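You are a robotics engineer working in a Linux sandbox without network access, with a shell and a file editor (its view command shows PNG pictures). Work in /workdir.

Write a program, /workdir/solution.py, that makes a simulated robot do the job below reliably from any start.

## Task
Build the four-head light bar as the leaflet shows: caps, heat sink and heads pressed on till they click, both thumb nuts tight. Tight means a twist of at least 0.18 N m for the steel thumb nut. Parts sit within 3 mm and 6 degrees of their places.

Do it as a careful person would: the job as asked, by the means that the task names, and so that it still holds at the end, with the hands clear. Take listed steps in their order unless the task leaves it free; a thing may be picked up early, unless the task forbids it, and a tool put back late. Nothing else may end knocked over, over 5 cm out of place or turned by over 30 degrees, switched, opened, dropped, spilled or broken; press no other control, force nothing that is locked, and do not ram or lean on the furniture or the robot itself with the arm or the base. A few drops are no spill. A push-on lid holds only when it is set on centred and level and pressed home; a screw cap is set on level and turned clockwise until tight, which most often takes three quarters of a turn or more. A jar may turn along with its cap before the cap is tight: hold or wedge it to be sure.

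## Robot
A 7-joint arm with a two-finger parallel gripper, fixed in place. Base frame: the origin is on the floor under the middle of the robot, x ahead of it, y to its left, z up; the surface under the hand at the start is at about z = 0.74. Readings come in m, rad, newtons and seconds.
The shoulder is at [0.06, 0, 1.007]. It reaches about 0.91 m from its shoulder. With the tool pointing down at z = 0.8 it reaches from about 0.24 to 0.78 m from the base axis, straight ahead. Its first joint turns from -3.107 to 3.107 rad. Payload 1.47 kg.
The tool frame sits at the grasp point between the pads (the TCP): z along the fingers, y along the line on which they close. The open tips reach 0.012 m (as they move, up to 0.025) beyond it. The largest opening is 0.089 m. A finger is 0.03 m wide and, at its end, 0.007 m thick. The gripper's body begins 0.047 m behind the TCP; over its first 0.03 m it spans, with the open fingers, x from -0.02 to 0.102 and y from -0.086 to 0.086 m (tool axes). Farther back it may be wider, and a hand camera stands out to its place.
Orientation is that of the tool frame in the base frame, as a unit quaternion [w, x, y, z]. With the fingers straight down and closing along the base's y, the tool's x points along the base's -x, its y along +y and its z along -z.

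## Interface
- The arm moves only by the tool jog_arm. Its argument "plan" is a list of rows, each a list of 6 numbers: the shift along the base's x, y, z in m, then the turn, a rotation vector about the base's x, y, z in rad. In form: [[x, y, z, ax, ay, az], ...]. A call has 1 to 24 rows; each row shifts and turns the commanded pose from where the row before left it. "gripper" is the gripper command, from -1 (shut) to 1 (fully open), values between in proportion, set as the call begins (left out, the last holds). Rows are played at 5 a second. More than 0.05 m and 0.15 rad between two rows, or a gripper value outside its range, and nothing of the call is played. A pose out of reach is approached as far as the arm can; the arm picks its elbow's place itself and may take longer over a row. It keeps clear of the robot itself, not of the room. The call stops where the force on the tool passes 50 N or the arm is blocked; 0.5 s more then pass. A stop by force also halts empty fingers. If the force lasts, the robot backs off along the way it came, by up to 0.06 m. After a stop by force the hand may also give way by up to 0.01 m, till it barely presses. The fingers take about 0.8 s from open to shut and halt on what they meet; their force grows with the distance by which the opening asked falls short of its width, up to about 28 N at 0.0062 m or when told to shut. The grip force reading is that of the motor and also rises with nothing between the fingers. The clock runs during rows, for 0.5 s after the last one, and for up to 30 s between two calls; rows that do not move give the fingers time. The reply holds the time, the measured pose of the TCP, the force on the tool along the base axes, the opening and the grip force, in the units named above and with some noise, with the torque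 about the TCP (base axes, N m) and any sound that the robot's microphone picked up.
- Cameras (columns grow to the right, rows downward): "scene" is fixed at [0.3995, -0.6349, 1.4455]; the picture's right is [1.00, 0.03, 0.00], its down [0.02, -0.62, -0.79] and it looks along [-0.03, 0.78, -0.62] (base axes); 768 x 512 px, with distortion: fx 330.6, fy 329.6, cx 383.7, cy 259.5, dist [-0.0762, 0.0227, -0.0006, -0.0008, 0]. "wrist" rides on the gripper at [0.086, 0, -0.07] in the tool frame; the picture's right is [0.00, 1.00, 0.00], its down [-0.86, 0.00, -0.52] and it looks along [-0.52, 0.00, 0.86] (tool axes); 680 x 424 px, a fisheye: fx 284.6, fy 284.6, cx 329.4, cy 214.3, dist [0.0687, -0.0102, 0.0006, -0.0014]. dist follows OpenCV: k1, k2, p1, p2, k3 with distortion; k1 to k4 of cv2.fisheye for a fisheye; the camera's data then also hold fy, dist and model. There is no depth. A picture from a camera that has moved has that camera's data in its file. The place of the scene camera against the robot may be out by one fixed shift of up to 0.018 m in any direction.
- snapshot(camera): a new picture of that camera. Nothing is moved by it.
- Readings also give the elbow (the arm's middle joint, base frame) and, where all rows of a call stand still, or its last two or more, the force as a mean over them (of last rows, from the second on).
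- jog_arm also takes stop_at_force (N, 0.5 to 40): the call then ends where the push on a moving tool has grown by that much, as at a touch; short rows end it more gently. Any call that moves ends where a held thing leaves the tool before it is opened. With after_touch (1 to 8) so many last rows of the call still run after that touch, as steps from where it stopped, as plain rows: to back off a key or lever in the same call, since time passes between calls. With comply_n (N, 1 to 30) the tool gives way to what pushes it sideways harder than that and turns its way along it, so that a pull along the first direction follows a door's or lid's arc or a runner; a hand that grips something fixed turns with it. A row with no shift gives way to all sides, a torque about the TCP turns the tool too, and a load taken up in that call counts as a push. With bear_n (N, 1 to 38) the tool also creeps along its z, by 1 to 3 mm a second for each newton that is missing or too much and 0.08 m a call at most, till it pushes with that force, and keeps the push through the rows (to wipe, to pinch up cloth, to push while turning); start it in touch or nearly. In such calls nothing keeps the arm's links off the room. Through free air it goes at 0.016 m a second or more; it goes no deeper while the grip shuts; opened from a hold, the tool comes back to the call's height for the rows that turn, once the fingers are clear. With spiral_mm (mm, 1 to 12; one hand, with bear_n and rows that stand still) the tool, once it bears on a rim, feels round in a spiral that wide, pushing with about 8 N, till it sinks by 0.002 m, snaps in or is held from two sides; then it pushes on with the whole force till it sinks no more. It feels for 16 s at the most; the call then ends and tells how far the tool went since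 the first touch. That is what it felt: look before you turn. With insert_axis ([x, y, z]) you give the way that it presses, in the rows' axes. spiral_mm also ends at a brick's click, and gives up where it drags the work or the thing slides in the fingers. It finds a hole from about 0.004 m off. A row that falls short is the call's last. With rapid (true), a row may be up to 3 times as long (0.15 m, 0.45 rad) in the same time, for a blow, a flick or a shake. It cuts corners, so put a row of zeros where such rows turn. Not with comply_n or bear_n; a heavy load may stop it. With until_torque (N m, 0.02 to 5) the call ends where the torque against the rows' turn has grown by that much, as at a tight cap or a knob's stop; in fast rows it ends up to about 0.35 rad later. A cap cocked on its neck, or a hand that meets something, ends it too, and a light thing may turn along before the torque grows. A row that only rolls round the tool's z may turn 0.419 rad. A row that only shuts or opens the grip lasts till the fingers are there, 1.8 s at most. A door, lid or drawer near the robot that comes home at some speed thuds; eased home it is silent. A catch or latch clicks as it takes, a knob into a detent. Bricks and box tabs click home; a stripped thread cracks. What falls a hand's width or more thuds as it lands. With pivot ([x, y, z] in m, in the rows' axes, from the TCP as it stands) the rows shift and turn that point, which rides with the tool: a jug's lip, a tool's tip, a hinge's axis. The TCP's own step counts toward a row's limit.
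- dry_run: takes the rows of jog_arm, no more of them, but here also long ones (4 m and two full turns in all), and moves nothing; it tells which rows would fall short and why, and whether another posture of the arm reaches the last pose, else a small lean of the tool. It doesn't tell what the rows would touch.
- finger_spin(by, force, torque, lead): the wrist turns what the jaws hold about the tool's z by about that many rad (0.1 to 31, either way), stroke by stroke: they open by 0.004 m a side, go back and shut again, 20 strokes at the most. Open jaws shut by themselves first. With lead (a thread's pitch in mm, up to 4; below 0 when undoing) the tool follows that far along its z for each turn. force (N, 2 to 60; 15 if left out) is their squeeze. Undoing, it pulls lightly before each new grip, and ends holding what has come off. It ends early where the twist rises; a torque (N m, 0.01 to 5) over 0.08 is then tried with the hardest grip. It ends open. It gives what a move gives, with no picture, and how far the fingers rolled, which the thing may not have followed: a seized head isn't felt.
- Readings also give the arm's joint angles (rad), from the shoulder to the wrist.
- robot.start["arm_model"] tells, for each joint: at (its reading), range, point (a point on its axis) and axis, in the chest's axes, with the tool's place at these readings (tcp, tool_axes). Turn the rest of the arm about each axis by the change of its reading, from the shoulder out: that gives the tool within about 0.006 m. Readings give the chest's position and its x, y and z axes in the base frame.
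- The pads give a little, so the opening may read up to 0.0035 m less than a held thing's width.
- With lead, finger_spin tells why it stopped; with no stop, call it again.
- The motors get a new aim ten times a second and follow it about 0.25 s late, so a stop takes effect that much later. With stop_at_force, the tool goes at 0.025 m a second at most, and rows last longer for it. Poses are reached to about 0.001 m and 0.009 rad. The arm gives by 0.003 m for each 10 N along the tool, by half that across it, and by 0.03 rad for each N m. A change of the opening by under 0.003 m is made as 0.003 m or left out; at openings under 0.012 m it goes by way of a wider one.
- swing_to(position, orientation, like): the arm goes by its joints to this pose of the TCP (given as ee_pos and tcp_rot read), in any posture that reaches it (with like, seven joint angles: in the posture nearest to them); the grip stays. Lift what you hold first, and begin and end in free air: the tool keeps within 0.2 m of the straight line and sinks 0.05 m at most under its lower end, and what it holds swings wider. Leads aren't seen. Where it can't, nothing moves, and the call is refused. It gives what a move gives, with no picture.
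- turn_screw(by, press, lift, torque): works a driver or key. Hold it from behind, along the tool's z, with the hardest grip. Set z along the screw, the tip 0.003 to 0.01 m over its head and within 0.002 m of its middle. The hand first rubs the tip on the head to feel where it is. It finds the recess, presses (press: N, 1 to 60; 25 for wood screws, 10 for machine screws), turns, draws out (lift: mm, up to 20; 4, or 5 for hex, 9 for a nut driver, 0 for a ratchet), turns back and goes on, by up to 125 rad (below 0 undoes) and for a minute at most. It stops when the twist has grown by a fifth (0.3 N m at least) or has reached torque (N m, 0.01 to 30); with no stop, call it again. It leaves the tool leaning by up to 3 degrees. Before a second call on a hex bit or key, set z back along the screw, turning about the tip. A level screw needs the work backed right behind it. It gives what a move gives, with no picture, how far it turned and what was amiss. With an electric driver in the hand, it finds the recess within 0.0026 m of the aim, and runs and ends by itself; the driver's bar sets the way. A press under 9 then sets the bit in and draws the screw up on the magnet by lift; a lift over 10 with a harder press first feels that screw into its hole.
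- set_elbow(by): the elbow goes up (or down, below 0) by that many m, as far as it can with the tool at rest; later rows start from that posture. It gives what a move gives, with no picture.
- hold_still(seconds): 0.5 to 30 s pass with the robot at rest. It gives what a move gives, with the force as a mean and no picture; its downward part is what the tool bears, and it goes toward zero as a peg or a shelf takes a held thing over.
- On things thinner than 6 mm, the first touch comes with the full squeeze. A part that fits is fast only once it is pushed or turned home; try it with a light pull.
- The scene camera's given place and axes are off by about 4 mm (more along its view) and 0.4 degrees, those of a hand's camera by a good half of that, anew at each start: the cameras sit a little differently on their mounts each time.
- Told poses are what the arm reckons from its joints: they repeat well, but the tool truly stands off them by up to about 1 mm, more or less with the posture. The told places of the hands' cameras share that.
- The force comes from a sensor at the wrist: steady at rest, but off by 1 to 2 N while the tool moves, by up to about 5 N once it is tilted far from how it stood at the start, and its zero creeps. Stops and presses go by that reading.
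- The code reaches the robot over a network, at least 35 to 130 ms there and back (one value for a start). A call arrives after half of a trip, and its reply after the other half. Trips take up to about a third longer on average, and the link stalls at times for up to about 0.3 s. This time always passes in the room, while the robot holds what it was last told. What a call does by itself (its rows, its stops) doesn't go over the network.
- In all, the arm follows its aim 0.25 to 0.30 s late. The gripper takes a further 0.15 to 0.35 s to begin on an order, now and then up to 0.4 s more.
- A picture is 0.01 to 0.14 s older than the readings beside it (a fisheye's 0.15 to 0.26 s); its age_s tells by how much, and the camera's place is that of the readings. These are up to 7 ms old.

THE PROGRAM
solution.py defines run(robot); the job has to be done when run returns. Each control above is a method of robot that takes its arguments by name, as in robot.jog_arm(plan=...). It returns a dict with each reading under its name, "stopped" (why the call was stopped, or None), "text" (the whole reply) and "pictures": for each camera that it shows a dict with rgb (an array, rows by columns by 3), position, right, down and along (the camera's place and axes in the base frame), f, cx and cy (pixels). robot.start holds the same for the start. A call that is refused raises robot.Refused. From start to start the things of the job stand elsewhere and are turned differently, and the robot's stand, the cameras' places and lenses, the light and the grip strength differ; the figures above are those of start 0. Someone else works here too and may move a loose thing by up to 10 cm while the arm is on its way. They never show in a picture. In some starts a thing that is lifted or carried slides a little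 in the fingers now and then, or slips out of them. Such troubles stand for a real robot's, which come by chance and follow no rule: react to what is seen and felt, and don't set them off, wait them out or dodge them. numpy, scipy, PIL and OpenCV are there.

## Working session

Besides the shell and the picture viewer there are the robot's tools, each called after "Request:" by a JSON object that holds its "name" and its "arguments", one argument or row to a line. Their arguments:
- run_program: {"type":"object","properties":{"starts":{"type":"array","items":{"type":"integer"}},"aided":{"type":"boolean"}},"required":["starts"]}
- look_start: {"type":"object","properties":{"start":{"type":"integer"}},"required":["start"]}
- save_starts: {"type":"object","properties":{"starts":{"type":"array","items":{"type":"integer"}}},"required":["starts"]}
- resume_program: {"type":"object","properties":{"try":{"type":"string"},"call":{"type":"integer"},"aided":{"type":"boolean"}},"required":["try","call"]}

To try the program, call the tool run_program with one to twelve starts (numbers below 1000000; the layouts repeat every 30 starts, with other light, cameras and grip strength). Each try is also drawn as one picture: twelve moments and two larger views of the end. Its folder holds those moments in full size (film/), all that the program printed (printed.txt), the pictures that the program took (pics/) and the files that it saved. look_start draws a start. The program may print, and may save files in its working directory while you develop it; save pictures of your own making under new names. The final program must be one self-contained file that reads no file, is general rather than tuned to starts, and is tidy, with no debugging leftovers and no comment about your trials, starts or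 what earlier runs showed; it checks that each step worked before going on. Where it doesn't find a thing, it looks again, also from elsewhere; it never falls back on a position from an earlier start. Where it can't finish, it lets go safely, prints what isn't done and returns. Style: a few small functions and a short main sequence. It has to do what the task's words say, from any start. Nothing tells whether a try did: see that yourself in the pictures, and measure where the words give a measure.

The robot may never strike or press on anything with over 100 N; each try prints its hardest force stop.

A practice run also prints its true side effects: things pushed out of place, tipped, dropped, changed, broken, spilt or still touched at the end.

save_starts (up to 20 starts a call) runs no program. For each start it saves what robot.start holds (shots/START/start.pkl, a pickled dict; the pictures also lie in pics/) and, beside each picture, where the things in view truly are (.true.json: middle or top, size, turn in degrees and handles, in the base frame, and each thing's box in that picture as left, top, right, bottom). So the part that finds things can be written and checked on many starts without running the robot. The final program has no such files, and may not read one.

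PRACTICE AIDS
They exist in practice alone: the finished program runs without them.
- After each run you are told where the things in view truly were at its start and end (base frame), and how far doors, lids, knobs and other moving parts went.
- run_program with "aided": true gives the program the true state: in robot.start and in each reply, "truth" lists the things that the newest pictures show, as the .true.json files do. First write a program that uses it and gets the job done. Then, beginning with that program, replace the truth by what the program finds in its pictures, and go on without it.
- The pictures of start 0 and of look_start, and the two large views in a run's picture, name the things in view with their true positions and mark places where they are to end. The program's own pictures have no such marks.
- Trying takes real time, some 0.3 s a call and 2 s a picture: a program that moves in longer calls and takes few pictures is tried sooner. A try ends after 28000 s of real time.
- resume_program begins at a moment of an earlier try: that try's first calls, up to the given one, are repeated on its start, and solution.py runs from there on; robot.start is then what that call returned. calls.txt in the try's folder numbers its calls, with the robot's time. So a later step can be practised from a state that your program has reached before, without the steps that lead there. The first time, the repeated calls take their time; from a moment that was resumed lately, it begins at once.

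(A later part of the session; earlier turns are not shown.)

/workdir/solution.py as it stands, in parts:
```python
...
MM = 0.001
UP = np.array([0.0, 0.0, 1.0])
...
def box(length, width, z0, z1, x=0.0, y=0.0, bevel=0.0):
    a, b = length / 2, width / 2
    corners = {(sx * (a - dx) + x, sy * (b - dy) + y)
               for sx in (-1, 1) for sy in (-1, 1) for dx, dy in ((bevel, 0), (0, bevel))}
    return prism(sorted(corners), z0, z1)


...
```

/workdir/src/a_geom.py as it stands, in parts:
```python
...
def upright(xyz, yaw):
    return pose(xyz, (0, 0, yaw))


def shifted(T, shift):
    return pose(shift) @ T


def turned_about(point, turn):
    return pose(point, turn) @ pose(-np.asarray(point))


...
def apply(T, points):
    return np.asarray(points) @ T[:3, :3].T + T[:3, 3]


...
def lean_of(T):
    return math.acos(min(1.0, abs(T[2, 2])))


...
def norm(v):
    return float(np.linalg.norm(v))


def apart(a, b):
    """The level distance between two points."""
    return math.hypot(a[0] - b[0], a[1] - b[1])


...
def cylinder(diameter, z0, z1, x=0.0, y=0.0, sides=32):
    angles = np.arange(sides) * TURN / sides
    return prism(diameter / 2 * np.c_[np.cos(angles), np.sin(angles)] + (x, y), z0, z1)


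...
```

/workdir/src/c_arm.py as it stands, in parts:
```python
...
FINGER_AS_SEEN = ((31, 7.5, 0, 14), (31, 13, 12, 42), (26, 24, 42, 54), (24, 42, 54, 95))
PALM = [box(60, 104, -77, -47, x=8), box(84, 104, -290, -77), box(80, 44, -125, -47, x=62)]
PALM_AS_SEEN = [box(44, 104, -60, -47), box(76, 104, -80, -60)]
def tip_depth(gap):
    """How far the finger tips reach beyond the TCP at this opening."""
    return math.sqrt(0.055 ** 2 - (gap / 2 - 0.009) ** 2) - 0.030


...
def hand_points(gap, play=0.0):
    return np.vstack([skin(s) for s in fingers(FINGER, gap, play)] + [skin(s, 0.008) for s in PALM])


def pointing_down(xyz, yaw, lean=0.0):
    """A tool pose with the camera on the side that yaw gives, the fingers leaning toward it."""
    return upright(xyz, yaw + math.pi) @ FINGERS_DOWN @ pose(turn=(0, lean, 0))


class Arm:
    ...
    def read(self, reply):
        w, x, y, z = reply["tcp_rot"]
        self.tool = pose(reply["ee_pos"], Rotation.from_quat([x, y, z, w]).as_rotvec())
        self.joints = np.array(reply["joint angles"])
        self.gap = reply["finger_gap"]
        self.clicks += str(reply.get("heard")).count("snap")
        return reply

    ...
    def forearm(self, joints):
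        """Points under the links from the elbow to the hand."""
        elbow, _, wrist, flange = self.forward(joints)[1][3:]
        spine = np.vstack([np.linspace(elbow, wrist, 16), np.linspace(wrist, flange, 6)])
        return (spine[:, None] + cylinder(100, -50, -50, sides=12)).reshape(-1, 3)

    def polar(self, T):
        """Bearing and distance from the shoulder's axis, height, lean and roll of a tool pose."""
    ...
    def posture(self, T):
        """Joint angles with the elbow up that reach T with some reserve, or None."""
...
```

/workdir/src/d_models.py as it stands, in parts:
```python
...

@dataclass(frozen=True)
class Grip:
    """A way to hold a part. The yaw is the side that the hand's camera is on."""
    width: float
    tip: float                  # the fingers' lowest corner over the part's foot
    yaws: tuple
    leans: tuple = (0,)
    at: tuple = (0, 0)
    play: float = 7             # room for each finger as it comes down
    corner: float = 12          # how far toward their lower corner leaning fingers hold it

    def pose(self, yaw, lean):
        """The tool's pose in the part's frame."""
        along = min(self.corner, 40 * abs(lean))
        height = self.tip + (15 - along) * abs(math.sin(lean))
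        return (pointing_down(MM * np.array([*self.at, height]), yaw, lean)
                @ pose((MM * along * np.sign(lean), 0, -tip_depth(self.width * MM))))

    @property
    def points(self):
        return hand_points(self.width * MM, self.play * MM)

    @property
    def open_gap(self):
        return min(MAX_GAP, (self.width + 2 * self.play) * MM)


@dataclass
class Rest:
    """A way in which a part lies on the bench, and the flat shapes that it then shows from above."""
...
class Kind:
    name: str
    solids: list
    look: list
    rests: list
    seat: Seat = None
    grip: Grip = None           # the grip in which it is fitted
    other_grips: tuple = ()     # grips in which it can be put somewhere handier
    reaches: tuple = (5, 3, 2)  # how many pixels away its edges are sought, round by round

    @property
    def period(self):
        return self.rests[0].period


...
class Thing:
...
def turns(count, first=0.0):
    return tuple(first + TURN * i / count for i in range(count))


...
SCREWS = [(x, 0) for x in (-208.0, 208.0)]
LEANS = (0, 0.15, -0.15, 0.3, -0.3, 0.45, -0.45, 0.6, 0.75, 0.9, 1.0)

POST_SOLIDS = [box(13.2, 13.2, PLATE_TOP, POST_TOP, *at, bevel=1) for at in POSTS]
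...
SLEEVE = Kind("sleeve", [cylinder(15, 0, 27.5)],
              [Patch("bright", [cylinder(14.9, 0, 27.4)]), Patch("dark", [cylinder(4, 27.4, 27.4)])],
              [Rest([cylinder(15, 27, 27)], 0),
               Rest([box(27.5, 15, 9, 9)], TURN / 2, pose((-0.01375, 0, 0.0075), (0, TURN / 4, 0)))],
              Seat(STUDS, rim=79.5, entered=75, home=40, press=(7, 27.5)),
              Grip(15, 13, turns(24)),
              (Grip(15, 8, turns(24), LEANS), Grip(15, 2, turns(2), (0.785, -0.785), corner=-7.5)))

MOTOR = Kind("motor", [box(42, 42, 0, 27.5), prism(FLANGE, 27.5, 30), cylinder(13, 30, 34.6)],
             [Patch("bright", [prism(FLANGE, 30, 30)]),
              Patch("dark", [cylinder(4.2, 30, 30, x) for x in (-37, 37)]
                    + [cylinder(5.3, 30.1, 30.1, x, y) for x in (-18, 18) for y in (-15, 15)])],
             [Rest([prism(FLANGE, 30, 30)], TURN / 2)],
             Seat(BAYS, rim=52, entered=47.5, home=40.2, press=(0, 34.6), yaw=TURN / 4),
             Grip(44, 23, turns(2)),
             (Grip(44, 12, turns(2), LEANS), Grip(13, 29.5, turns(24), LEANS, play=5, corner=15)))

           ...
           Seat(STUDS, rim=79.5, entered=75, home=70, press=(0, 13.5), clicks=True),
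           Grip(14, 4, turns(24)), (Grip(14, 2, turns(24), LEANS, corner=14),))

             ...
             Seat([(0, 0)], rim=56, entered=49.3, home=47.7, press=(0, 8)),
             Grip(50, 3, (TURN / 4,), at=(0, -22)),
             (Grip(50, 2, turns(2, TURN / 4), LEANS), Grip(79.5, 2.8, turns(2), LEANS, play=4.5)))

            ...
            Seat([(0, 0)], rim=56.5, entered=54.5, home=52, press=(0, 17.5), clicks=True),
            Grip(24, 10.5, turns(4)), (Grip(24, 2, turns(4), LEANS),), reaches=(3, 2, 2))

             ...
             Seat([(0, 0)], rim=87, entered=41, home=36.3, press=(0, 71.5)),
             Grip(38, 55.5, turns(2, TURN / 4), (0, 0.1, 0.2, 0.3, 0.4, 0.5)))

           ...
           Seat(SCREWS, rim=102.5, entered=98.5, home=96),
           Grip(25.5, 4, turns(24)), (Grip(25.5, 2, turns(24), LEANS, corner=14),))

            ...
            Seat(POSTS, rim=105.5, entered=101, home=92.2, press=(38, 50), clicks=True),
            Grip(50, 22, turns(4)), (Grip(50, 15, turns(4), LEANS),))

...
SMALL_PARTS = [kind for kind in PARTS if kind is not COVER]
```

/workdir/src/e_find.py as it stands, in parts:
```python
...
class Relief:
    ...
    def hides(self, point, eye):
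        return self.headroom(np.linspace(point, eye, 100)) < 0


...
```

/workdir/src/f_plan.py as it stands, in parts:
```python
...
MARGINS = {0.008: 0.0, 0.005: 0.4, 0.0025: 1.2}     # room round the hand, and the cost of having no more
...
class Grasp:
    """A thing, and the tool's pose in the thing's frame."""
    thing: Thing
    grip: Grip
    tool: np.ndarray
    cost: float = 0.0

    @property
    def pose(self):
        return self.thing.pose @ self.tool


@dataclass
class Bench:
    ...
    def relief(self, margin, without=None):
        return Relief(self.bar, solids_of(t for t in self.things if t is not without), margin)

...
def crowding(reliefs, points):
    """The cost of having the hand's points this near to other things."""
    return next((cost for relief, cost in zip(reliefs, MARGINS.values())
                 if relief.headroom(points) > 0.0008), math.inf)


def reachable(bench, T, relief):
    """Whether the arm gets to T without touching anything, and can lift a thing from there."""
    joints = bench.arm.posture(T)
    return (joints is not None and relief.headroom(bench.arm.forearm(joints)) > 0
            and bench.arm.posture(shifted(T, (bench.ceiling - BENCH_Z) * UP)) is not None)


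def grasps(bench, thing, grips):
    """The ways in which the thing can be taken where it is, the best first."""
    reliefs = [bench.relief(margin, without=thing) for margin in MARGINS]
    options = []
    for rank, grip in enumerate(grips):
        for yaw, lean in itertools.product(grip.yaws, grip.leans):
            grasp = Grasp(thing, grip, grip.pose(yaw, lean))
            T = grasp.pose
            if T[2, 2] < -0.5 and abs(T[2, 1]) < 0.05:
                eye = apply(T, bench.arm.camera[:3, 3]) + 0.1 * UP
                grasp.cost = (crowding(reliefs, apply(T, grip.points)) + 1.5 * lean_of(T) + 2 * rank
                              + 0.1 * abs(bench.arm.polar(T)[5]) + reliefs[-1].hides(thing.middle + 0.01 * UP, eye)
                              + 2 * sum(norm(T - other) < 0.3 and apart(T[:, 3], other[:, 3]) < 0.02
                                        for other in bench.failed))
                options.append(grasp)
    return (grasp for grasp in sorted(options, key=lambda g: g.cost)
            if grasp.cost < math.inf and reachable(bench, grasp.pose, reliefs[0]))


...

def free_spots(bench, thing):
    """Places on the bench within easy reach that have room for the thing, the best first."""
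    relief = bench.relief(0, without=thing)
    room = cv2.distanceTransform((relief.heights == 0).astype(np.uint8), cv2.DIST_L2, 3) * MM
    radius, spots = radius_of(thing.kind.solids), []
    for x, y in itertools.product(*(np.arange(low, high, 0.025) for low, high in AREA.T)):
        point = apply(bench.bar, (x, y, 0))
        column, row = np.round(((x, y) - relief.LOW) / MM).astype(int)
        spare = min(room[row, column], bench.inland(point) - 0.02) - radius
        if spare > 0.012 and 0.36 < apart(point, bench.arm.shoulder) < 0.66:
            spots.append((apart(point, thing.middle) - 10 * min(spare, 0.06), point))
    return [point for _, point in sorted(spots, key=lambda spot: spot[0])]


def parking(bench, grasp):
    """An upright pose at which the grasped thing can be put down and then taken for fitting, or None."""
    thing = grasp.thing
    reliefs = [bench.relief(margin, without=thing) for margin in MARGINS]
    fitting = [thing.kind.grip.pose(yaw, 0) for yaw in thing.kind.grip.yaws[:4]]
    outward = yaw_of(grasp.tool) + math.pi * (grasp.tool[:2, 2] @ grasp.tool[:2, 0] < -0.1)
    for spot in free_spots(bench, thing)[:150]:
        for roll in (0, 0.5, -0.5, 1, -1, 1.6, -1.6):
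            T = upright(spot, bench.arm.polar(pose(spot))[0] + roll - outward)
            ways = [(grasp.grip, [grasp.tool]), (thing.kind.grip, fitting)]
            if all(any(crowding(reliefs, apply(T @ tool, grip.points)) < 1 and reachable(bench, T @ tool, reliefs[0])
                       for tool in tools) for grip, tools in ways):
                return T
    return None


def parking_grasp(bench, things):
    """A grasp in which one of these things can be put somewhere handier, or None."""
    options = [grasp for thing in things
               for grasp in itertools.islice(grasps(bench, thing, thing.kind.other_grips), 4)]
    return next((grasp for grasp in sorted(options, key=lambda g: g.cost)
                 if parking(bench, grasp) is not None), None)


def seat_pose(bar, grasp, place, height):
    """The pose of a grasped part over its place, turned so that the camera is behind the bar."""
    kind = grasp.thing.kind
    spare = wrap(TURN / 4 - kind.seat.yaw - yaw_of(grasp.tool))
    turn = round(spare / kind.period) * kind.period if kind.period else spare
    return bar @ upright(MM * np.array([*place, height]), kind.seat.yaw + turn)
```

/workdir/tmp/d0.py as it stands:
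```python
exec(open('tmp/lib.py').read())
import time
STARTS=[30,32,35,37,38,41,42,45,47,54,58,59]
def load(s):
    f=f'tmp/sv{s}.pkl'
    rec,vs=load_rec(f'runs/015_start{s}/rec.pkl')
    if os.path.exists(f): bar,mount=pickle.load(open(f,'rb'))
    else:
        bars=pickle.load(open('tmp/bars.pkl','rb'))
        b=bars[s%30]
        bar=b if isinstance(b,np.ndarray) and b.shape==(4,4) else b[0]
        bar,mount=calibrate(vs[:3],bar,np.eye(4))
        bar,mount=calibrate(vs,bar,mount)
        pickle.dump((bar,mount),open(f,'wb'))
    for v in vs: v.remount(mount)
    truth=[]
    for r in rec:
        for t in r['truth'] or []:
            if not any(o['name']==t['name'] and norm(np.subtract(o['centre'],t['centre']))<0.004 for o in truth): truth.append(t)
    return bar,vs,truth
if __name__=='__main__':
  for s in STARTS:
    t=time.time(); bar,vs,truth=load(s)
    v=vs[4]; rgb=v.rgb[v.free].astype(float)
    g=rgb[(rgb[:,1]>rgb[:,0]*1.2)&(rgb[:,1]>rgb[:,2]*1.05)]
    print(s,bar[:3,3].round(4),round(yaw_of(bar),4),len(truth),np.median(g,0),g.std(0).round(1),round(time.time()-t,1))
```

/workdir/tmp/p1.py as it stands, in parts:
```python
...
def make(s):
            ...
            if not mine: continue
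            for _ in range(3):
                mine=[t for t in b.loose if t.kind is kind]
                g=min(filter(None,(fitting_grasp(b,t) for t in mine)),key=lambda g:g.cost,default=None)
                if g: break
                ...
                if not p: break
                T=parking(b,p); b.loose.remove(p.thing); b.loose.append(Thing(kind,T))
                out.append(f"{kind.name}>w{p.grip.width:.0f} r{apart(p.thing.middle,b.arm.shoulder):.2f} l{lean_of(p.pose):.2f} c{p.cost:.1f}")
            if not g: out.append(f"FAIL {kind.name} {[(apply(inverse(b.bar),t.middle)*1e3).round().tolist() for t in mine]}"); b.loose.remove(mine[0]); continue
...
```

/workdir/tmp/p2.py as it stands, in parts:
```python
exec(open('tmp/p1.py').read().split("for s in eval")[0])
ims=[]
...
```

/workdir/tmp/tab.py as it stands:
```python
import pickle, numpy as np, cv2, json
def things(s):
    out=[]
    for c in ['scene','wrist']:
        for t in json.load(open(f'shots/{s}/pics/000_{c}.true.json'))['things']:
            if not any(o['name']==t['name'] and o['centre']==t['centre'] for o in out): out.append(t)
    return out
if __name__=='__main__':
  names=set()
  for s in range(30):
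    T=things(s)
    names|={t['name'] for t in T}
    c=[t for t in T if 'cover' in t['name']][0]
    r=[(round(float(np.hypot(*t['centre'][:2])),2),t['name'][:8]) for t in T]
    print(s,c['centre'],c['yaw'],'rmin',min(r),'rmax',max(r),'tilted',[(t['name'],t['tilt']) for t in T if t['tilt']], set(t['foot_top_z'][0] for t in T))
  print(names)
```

View /workdir/tmp/l.png

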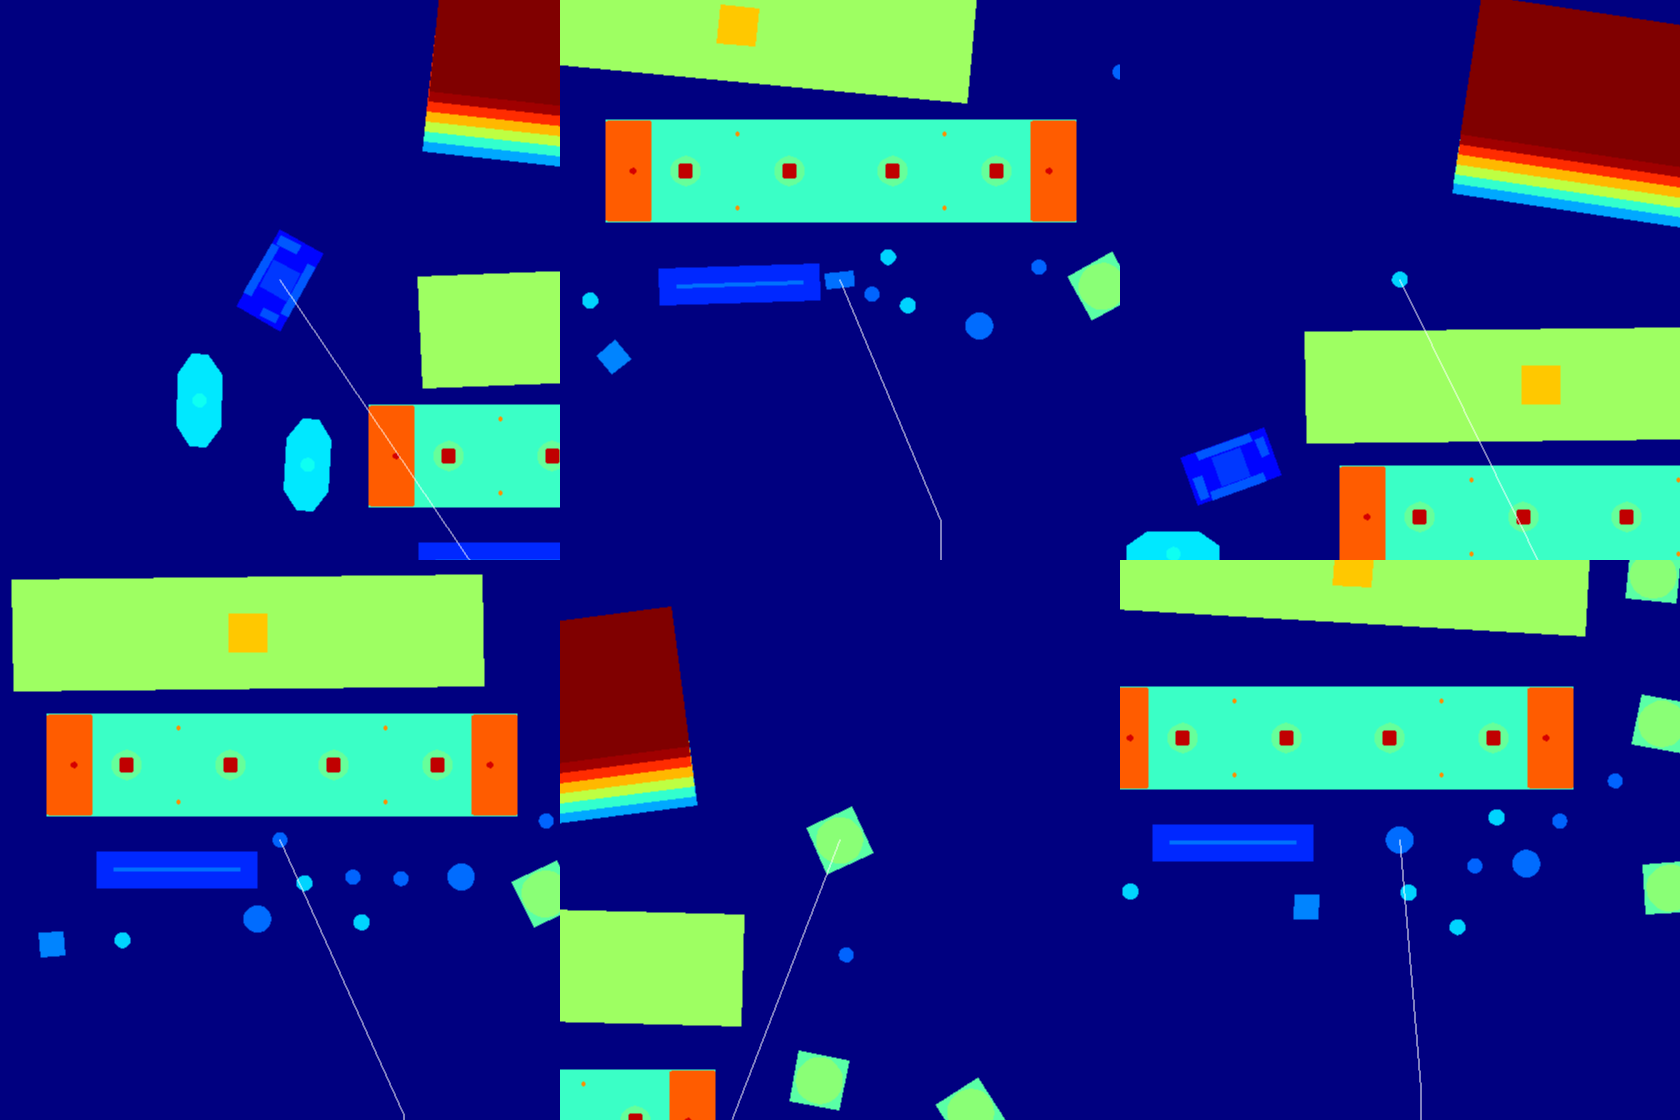

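```bash
cd /workdir && python3 - <<'E'
s=open('src/d_models.py').read()
a=s.index("@dataclass(frozen=True)"); b=s.index("@dataclass\nclass Rest")
s=s[:a]+'''@dataclass(frozen=True)
class Grip:
    """Ways to hold a part. The yaw is the side that the hand's camera is on."""
    width: float
    tip: float                  # the fingers' lowest corner over the part's foot
    yaws: tuple
    leans: tuple = (0,)
    shifts: tuple = (0,)        # of the fingers toward the camera's side
    skews: tuple = (0,)         # turns by which closing fingers bring the part square to them
    play: float = 7             # room for each finger as it comes down
    corner: float = 12          # how far toward their lower corner leaning fingers hold it

    def pose(self, yaw, lean=0.0, shift=0.0):
        """The tool's pose in the part's frame."""
        along = min(self.corner, 40 * abs(lean))
        height = self.tip + (15 - along) * abs(math.sin(lean))
        return (upright((0, 0, 0), yaw) @ pointing_down((MM * shift, 0, MM * height), 0, lean)
                @ pose((MM * along * np.sign(lean), 0, -tip_depth(self.width * MM))))

    @property
    def points(self):
        return hand_points(self.width * MM, self.play * MM)

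    @property
    def open_gap(self):
        return (self.width + 2 * self.play) * MM


'''+s[b:]
s=s.replace('''    grip: Grip = None           # the grip in which it is fitted
    other_grips: tuple = ()     # grips in which it can be put somewhere handier
''','''    grips: list = ()            # in which it can be fitted, the best first
    other_grips: list = ()      # in which it can be put somewhere handier
''')
s=s.replace("LEANS = (0, 0.15, -0.15, 0.3, -0.3, 0.45, -0.45, 0.6, 0.75, 0.9, 1.0)\n","LEANS = (0, 0.15, -0.15, 0.3, -0.3, 0.45, -0.45, 0.6, 0.7, 0.8, 0.9, 1.0)\nSKEWS = (0.3, -0.3, 0.55, -0.55)\nANY = turns(24)\n")
def rep(a,b):
    global s
    assert a in s,a
    s=s.replace(a,b)
rep('''Grip(15, 13, turns(24)),
              (Grip(15, 8, turns(24), LEANS), Grip(15, 2, turns(2), (0.785, -0.785), corner=-7.5)))''',
'''[Grip(15, 13, ANY), Grip(15, 13, ANY, shifts=(0, 9, -9), play=3.5)],
              [Grip(15, 10, ANY, LEANS), Grip(15, 19, ANY, LEANS, play=4, corner=15),
               Grip(15, 2, turns(2), (0.785, -0.785), play=4, corner=-7.5)])''')
rep('''Grip(44, 23, turns(2)),
             (Grip(44, 12, turns(2), LEANS), Grip(13, 29.5, turns(24), LEANS, play=5, corner=15)))''',
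'''[Grip(44, 23, turns(2), play=6)],
             [Grip(44, 14, turns(2), LEANS), Grip(44, 14, turns(2), LEANS, skews=SKEWS, play=20),
              Grip(13, 29.5, ANY, LEANS, play=5, corner=15)])''')
rep('''Grip(14, 4, turns(24)), (Grip(14, 2, turns(24), LEANS, corner=14),))''',
'''[Grip(14, 4, ANY), Grip(14, 4, ANY, shifts=(0, 9, -9), play=3.5)],
           [Grip(14, 2, ANY, LEANS, corner=14), Grip(14, 7, ANY, LEANS, play=3.5, corner=15)])''')
rep('''Grip(50, 3, (TURN / 4,), at=(0, -22)),
             (Grip(50, 2, turns(2, TURN / 4), LEANS), Grip(79.5, 2.8, turns(2), LEANS, play=4.5)))''',
'''[Grip(50, 3, (TURN / 4,), shifts=(-22,))],
             [Grip(50, 2.2, turns(2, TURN / 4), LEANS),
              Grip(50, 2.2, turns(2, TURN / 4), LEANS, skews=SKEWS, play=19),
              Grip(79.5, 2.8, turns(2), LEANS, play=4.5)])''')
rep('''Grip(24, 10.5, turns(4)), (Grip(24, 2, turns(4), LEANS),), reaches''',
'''[Grip(24, 10.5, turns(4)), Grip(24, 10.5, turns(4), shifts=(0, 8, -8), play=3.5)],
            [Grip(24, 2, turns(4), LEANS), Grip(24, 8, turns(4), LEANS, skews=SKEWS, play=9)], reaches''')
rep("Grip(38, 55.5, turns(2, TURN / 4), (0, 0.1, 0.2, 0.3, 0.4, 0.5)))","[Grip(38, 55.5, turns(2, TURN / 4), (0, 0.1, 0.2, 0.3, 0.4, 0.5))])")
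rep("Grip(25.5, 4, turns(24)), (Grip(25.5, 2, turns(24), LEANS, corner=14),))",
'''[Grip(25.5, 4, ANY), Grip(25.5, 4, ANY, shifts=(0, 8, -8), play=3.5)],
           [Grip(25.5, 2, ANY, LEANS, corner=14), Grip(25.5, 8, ANY, LEANS, play=3.5, corner=15)])''')
rep("Grip(50, 22, turns(4)), (Grip(50, 15, turns(4), LEANS),))",
'''[Grip(50, 22, turns(4)), Grip(50, 22, turns(4), play=3.5)],
            [Grip(50, 18, turns(4), LEANS), Grip(50, 18, turns(4), LEANS, skews=SKEWS, play=18)])''')
open('src/d_models.py','w').write(s)
s=open('src/c_arm.py').read()
rep("PALM = [box(60, 104, -77, -47, x=8), box(84, 104, -290, -77), box(80, 44, -125, -47, x=62)]","PALM = [box(58, 104, -77, -47, x=9), box(76, 104, -170, -77), box(84, 84, -290, -170),\n        box(80, 44, -125, -47, x=62)]")
rep("(spine[:, None] + cylinder(100, -50, -50, sides=12))","(spine[:, None] + np.vstack([cylinder(90, -25, -25, sides=12), cylinder(40, -48, -48, sides=6)]))")
open('src/c_arm.py','w').write(s)
s=open('src/f_plan.py').read()
rep('''    tool: np.ndarray
    cost: float = 0.0

    @property
    def pose(self):
        return self.thing.pose @ self.tool
''','''    tool: np.ndarray
    skew: float = 0.0
    cost: float = 0.0

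    @property
    def pose(self):
        """The tool's pose before the fingers close."""
        return self.thing.pose @ upright((0, 0, 0), self.skew) @ self.tool
''')
a=s.index("def grasps("); b=s.index("def free_spots")
s=s[:a]+'''def awkwardness(bench, grasp, reliefs):
    """A cost that grows with the tool's lean and roll and with what is in its way or its sight."""
    T = grasp.pose
    tried = any(apart(T[:, 3], other[:, 3]) < 0.02 and norm(T - other) < 0.3 for other in bench.failed)
    if tried or T[2, 2] > -0.5 or abs(T[2, 1]) > 0.05:
        return math.inf
    hidden = reliefs[-1].hides(grasp.thing.middle + 0.01 * UP, apply(T, bench.arm.camera[:3, 3]) + 0.1 * UP)
    return (crowding(reliefs, apply(T, grasp.grip.points)) + hidden + 1.5 * lean_of(T) + abs(grasp.skew)
            + 0.1 * abs(bench.arm.polar(T)[5]))


def grasps(bench, thing, grips):
    """The ways in which the thing can be taken where it is, the best first."""
    reliefs = [bench.relief(margin, without=thing) for margin in MARGINS]
    for rank, grip in enumerate(grips):
        options = [Grasp(thing, grip, grip.pose(*way), skew)
                   for *way, skew in itertools.product(grip.yaws, grip.leans, grip.shifts, grip.skews)]
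        for grasp in options:
            grasp.cost = rank + awkwardness(bench, grasp, reliefs)
        for grasp in sorted(options, key=lambda g: g.cost):
            if grasp.cost < math.inf and reachable(bench, grasp.pose, reliefs[1]):
                yield grasp


def fitting_grasp(bench, things):
    """The best grasp in which one of these things can be fitted straight away, or None."""
    options = [next(grasps(bench, thing, thing.kind.grips), None) for thing in things if lean_of(thing.pose) < 0.1]
    return min(filter(None, options), key=lambda g: g.cost, default=None)


'''+s[b:]
rep("    fitting = [thing.kind.grip.pose(yaw, 0) for yaw in thing.kind.grip.yaws[:4]]\n","    final = thing.kind.grips[0]\n    fitting = [final.pose(yaw, 0, final.shifts[0]) for yaw in final.yaws[::1 + len(final.yaws) // 8]]\n")
rep("(thing.kind.grip, fitting)","(final, fitting)")
a=s.index("def parking_grasp("); b=s.index("def seat_pose")
s=s[:a]+'''def parking_grasp(bench, things):
    """A grasp in which one of these things, or else one that is in their way, can be moved; or None."""
    def distance(other):
        return min(apart(other.middle, thing.middle) for thing in things)

    near = [t for t in bench.loose if t.kind in SMALL_PARTS and t not in things and distance(t) < 0.12]
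    for thing in things + sorted(near, key=distance):
        for _ in range(2 if thing.kind is SLEEVE and lean_of(thing.pose) > 1 else 1):
            for grasp in itertools.islice(grasps(bench, thing, thing.kind.other_grips), 4):
                if parking(bench, grasp) is not None:
                    return grasp
            if lean_of(thing.pose) > 1:
                thing.pose = turned_about(thing.middle, math.pi * UP) @ thing.pose
    return None


'''+s[b:]
open('src/f_plan.py','w').write(s)
s=open('tmp/p1.py').read()
rep("min(filter(None,(fitting_grasp(b,t) for t in mine)),key=lambda g:g.cost,default=None)","fitting_grasp(b,mine)")
rep("Thing(kind,T))\n                out.append(f\"{kind.name}>w{p.grip.width:.0f}","Thing(p.thing.kind,T))\n                out.append(f\"{p.thing.kind.name}>w{p.grip.width:.0f}{'s%.1f'%p.skew if p.skew else ''}")
rep("for _ in range(3):","for _ in range(6):")
open('tmp/p1.py','w').write(s)
E
python3 tmp/p1.py "STARTS" > tmp/o1.txt & python3 tmp/p1.py "[s for s in range(30) if s+30 not in STARTS]" > tmp/o2.txt; wait; cat tmp/o1.txt tmp/o2.txt
```

```text
30 21.9 sleeve>w15 r0.77 l0.30 c0.9; motor>w44 r0.80 l0.70 c1.1; motor>w44s-0.6 r0.68 l1.00 c3.2; cap c1.0 l0.0; cap>w14 r0.76 l0.30 c0.5; board>w50s0.6 r0.85 l0.90 c3.0; head>w50 r0.74 l0.30 c0.5
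32 19.0 cap>w14 r0.37 l0.15 c0.3; cap>w14 r0.37 l0.00 c0.0; cap>w14 r0.37 l0.00 c0.1; cap>w14 r0.37 l0.00 c0.1; cap>w14 r0.37 l0.00 c0.1; cap>w14 r0.37 l0.00 c0.1; FAIL sleeve [[-1.0, -109.0, 8.0]]; motor>w44 r0.75 l0.30 c0.5; cap c1.6 l0.0; board>w50 r0.86 l0.80 c1.2; head>w50 r0.71 l0.15 c0.3
35 7.8 sleeve c1.3 l0.0; motor>w13 r0.85 l0.70 c3.1; board>w50s-0.6 r0.74 l0.30 c2.1; cover c0.5 l0.3; head>w50 r0.82 l0.60 c0.9; head>w50 r0.77 l0.45 c0.7
37 6.4 motor>w44 r0.76 l0.30 c0.5; cap>w14 r0.72 l0.30 c0.5; head>w50 r0.82 l0.60 c0.9; head>w50 r0.80 l0.60 c0.9
38 7.7 motor>w44s0.6 r0.77 l0.60 c2.5; motor>w44 r0.80 l0.60 c1.0; cap>w14 r0.74 l0.30 c0.5; head>w50 r0.70 l0.15 c0.2
41 7.6 sleeve>w15 r0.85 l0.70 c2.1; motor>w44 r0.77 l0.45 c0.7; cap c2.2 l0.0; board>w50s-0.6 r0.79 l0.45 c2.3; cover c0.2 l0.1; head>w50 r0.75 l0.30 c0.5
42 4.0 sleeve>w15 r0.22 l0.15 c0.2; motor>w44 r0.72 l0.15 c0.3; cap>w14 r0.22 l0.30 c0.5; heat sink c1.4 l0.0; head>w50 r0.70 l0.15 c0.2
45 4.5 motor>w44s-0.3 r0.87 l0.90 c2.7; motor>w44 r0.68 l0.60 c1.0; board>w50 r0.79 l0.60 c1.0; head>w50 r0.75 l0.30 c0.5
47 12.3 motor>w44 r0.75 l0.30 c0.5; cap>w14 r0.78 l0.45 c0.7; cover c0.3 l0.2; head>w50 r0.84 l0.70 c1.1; head>w50 r0.71 l0.15 c0.3
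54 6.7 sleeve>w15 r0.73 l0.30 c0.5; motor>w44 r0.74 l0.45 c0.8; head>w50 r0.81 l0.60 c0.9; head>w50 r0.71 l0.15 c0.3
58 3.7 motor>w44 r0.70 l0.00 c0.2; board>w50 r0.79 l0.60 c1.0; heat sink>w24 r0.48 l0.45 c0.7; cover c0.3 l0.2; head>w50 r0.81 l0.60 c0.9
59 11.5 cap>w14 r0.76 l0.30 c0.5; board>w50 r0.78 l0.45 c0.7; head>w50s0.6 r0.86 l0.80 c2.8; head>w50 r0.69 l0.15 c0.3
1 3.3 board>w50 r0.76 l0.30 c0.5
3 24.7 sleeve>w15 r0.71 l0.15 c0.2; motor>w44 r0.75 l0.30 c0.5; cap>w14 r0.74 l0.30 c0.5; board>w50s-0.3 r0.83 l0.60 c3.4; cover c0.2 l0.1
4 2.2 motor>w44 r0.74 l0.30 c0.5; FAIL board [[-259.0, 305.0, 1.0]]
6 3.1 motor>w44s-0.6 r0.63 l0.90 c3.0; motor>w44 r0.78 l0.45 c0.7; head>w50 r0.83 l0.70 c1.1
9 2.5 motor>w44s0.6 r0.82 l0.90 c3.0; board>w50 r0.73 l0.15 c0.3
10 2.3 motor>w44 r0.72 l0.15 c0.3; board>w50 r0.81 l0.60 c0.9
13 4.3 motor>w44s-0.6 r0.77 l0.60 c2.5; motor>w44 r0.71 l0.15 c0.3
14 7.1 motor>w13 r0.82 l0.60 c2.9; motor>w44s-0.6 r0.78 l0.70 c2.7; cap c1.1 l0.0; head>w50 r0.81 l0.70 c1.1
16 1.7 
18 2.2 head>w50 r0.79 l0.45 c0.7
19 9.8 sleeve>w15 r0.75 l0.30 c0.5; board>w50 r0.75 l0.30 c0.5; cover c0.2 l0.1
20 2.7 sleeve c1.0 l0.0; motor>w44 r0.72 l0.45 c0.8
21 3.7 motor>w44 r0.72 l0.30 c0.6; cap>w14 r0.24 l0.15 c0.2; heat sink c1.6 l0.0
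22 4.1 sleeve>w15 r0.78 l0.70 c1.5; motor>w44 r0.76 l0.45 c0.7; board>w50 r0.73 l0.15 c0.3
23 3.0 sleeve c1.3 l0.0; motor>w44 r0.70 l0.00 c0.1; board>w50 r0.83 l0.60 c0.9
25 2.1 motor>w44 r0.72 l0.30 c0.6; board>w50 r0.77 l0.45 c0.8; cover c0.2 l0.1
26 2.4 motor>w44 r0.75 l0.70 c1.2; motor>w44 r0.79 l1.00 c1.6
27 5.3 sleeve>w15 r0.72 l0.15 c0.2; head>w50 r0.70 l0.15 c0.3
```

```bash
cd /workdir && python3 - <<'E'
def rep(a,b):
    global s
    assert a in s,a
    s=s.replace(a,b)
s=open('src/d_models.py').read()
rep("Grip(15, 2, turns(2), (0.785, -0.785), play=4, corner=-7.5)])","Grip(15, 5, turns(2), (-0.58, -0.66), play=4, corner=-8.5),\n               Grip(15, 2, turns(2), (1.0,), play=4, corner=-5)])")
open('src/d_models.py','w').write(s)
s=open('src/f_plan.py').read()
a=s.index("    for rank, grip in enumerate(grips):"); b=s.index("def fitting_grasp")
s=s[:a]+'''    options = []
    for rank, grip in enumerate(grips):
        for *way, skew in itertools.product(grip.yaws, grip.leans, grip.shifts, grip.skews):
            options.append(Grasp(thing, grip, grip.pose(*way), skew))
            options[-1].cost = rank + awkwardness(bench, options[-1], reliefs)
        options.sort(key=lambda grasp: grasp.cost)
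        while options and options[0].cost < (math.inf if grip is grips[-1] else rank + 1):
            grasp = options.pop(0)
            if reachable(bench, grasp.pose, reliefs[1]):
                yield grasp


'''+s[b:]
rep("1.5 * lean_of(T) + abs(grasp.skew)","lean_of(T) + lean_of(T) ** 2 + abs(grasp.skew)")
rep("distance(t) < 0.12]","distance(t) < 0.1]")
rep("spots.append((apart(point, thing.middle) - 10 * min(spare, 0.06), point))","spots.append((abs(apart(point, thing.middle) - 0.2) - 10 * min(spare, 0.06), point))")
open('src/f_plan.py','w').write(s)
E
cat > tmp/p2.py <<'E'
exec(open('tmp/p1.py').read().split("for s in eval")[0])
for s in (6,30,26):
  b=make(s)
  for th in [t for t in b.loose if t.kind is MOTOR]:
    rel=[b.relief(m,th) for m in MARGINS]
    for y in MOTOR.grips[0].yaws:
        g=Grasp(th,MOTOR.grips[0],MOTOR.grips[0].pose(y)); T=g.pose
        print(s,b.arm.polar(T).round(2),awkwardness(b,g,rel),b.arm.posture(T) is not None,b.arm.posture(shifted(T,UP*.13)) is not None)
E
python3 tmp/p2.py; python3 tmp/p1.py "[30,32,6,26,45]"
```

```text
6 [ 0.6   0.63  0.79  0.   -0.   -0.54] inf True True
6 [ 0.6   0.63  0.79  0.   -0.    2.6 ] inf True True
6 [ 0.34  0.78  0.79  0.   -0.    2.69] 0.2694621503347162 False False
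6 [ 0.34  0.78  0.79  0.   -0.   -0.45] inf False False
30 [ 0.76  0.8   0.79  0.   -0.   -0.79] 0.07850015573858594 False False
30 [ 0.76  0.8   0.79  0.   -0.    2.36] 0.23565910962039338 False False
30 [ 0.71  0.68  0.79  0.   -0.   -0.77] inf True True
30 [ 0.71  0.68  0.79  0.   -0.    2.37] inf True True
26 [ 1.28  0.75  0.79  0.   -0.   -1.21] 0.12077384605869493 False False
26 [ 1.28  0.75  0.79  0.   -0.    1.93] 0.1933854193002844 False False
26 [ 1.47  0.79  0.79  0.   -0.    1.04] 0.10397555536423114 False False
26 [ 1.47  0.79  0.79  0.   -0.   -2.1 ] 0.21018370999474822 False False
30 17.6 sleeve>w15 r0.77 l0.30 c0.8; motor>w44 r0.80 l0.70 c1.3; motor>w13 r0.68 l0.00 c2.0; cap c1.0 l0.0; cap>w14 r0.76 l0.30 c0.4; board>w50s0.6 r0.85 l0.90 c3.3; head>w50 r0.74 l0.30 c0.4
32 5.9 cap>w14 r0.37 l0.15 c0.2; sleeve>w15 r0.40 l0.57 c4.1; motor>w44 r0.75 l0.30 c0.4; cap c1.6 l0.0; board>w50 r0.86 l0.80 c1.5; head>w50 r0.71 l0.15 c0.2
6 3.6 motor>w13 r0.63 l0.00 c2.0; motor>w44 r0.78 l0.45 c0.7; head>w50 r0.83 l0.70 c1.2
26 4.1 motor>w44 r0.75 l0.70 c1.3; motor>w44 r0.79 l1.00 c2.1
45 6.1 motor>w44s-0.3 r0.87 l0.90 c3.0; motor>w44 r0.68 l0.60 c1.0; board>w50 r0.79 l0.60 c1.0; head>w50 r0.75 l0.30 c0.4
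```

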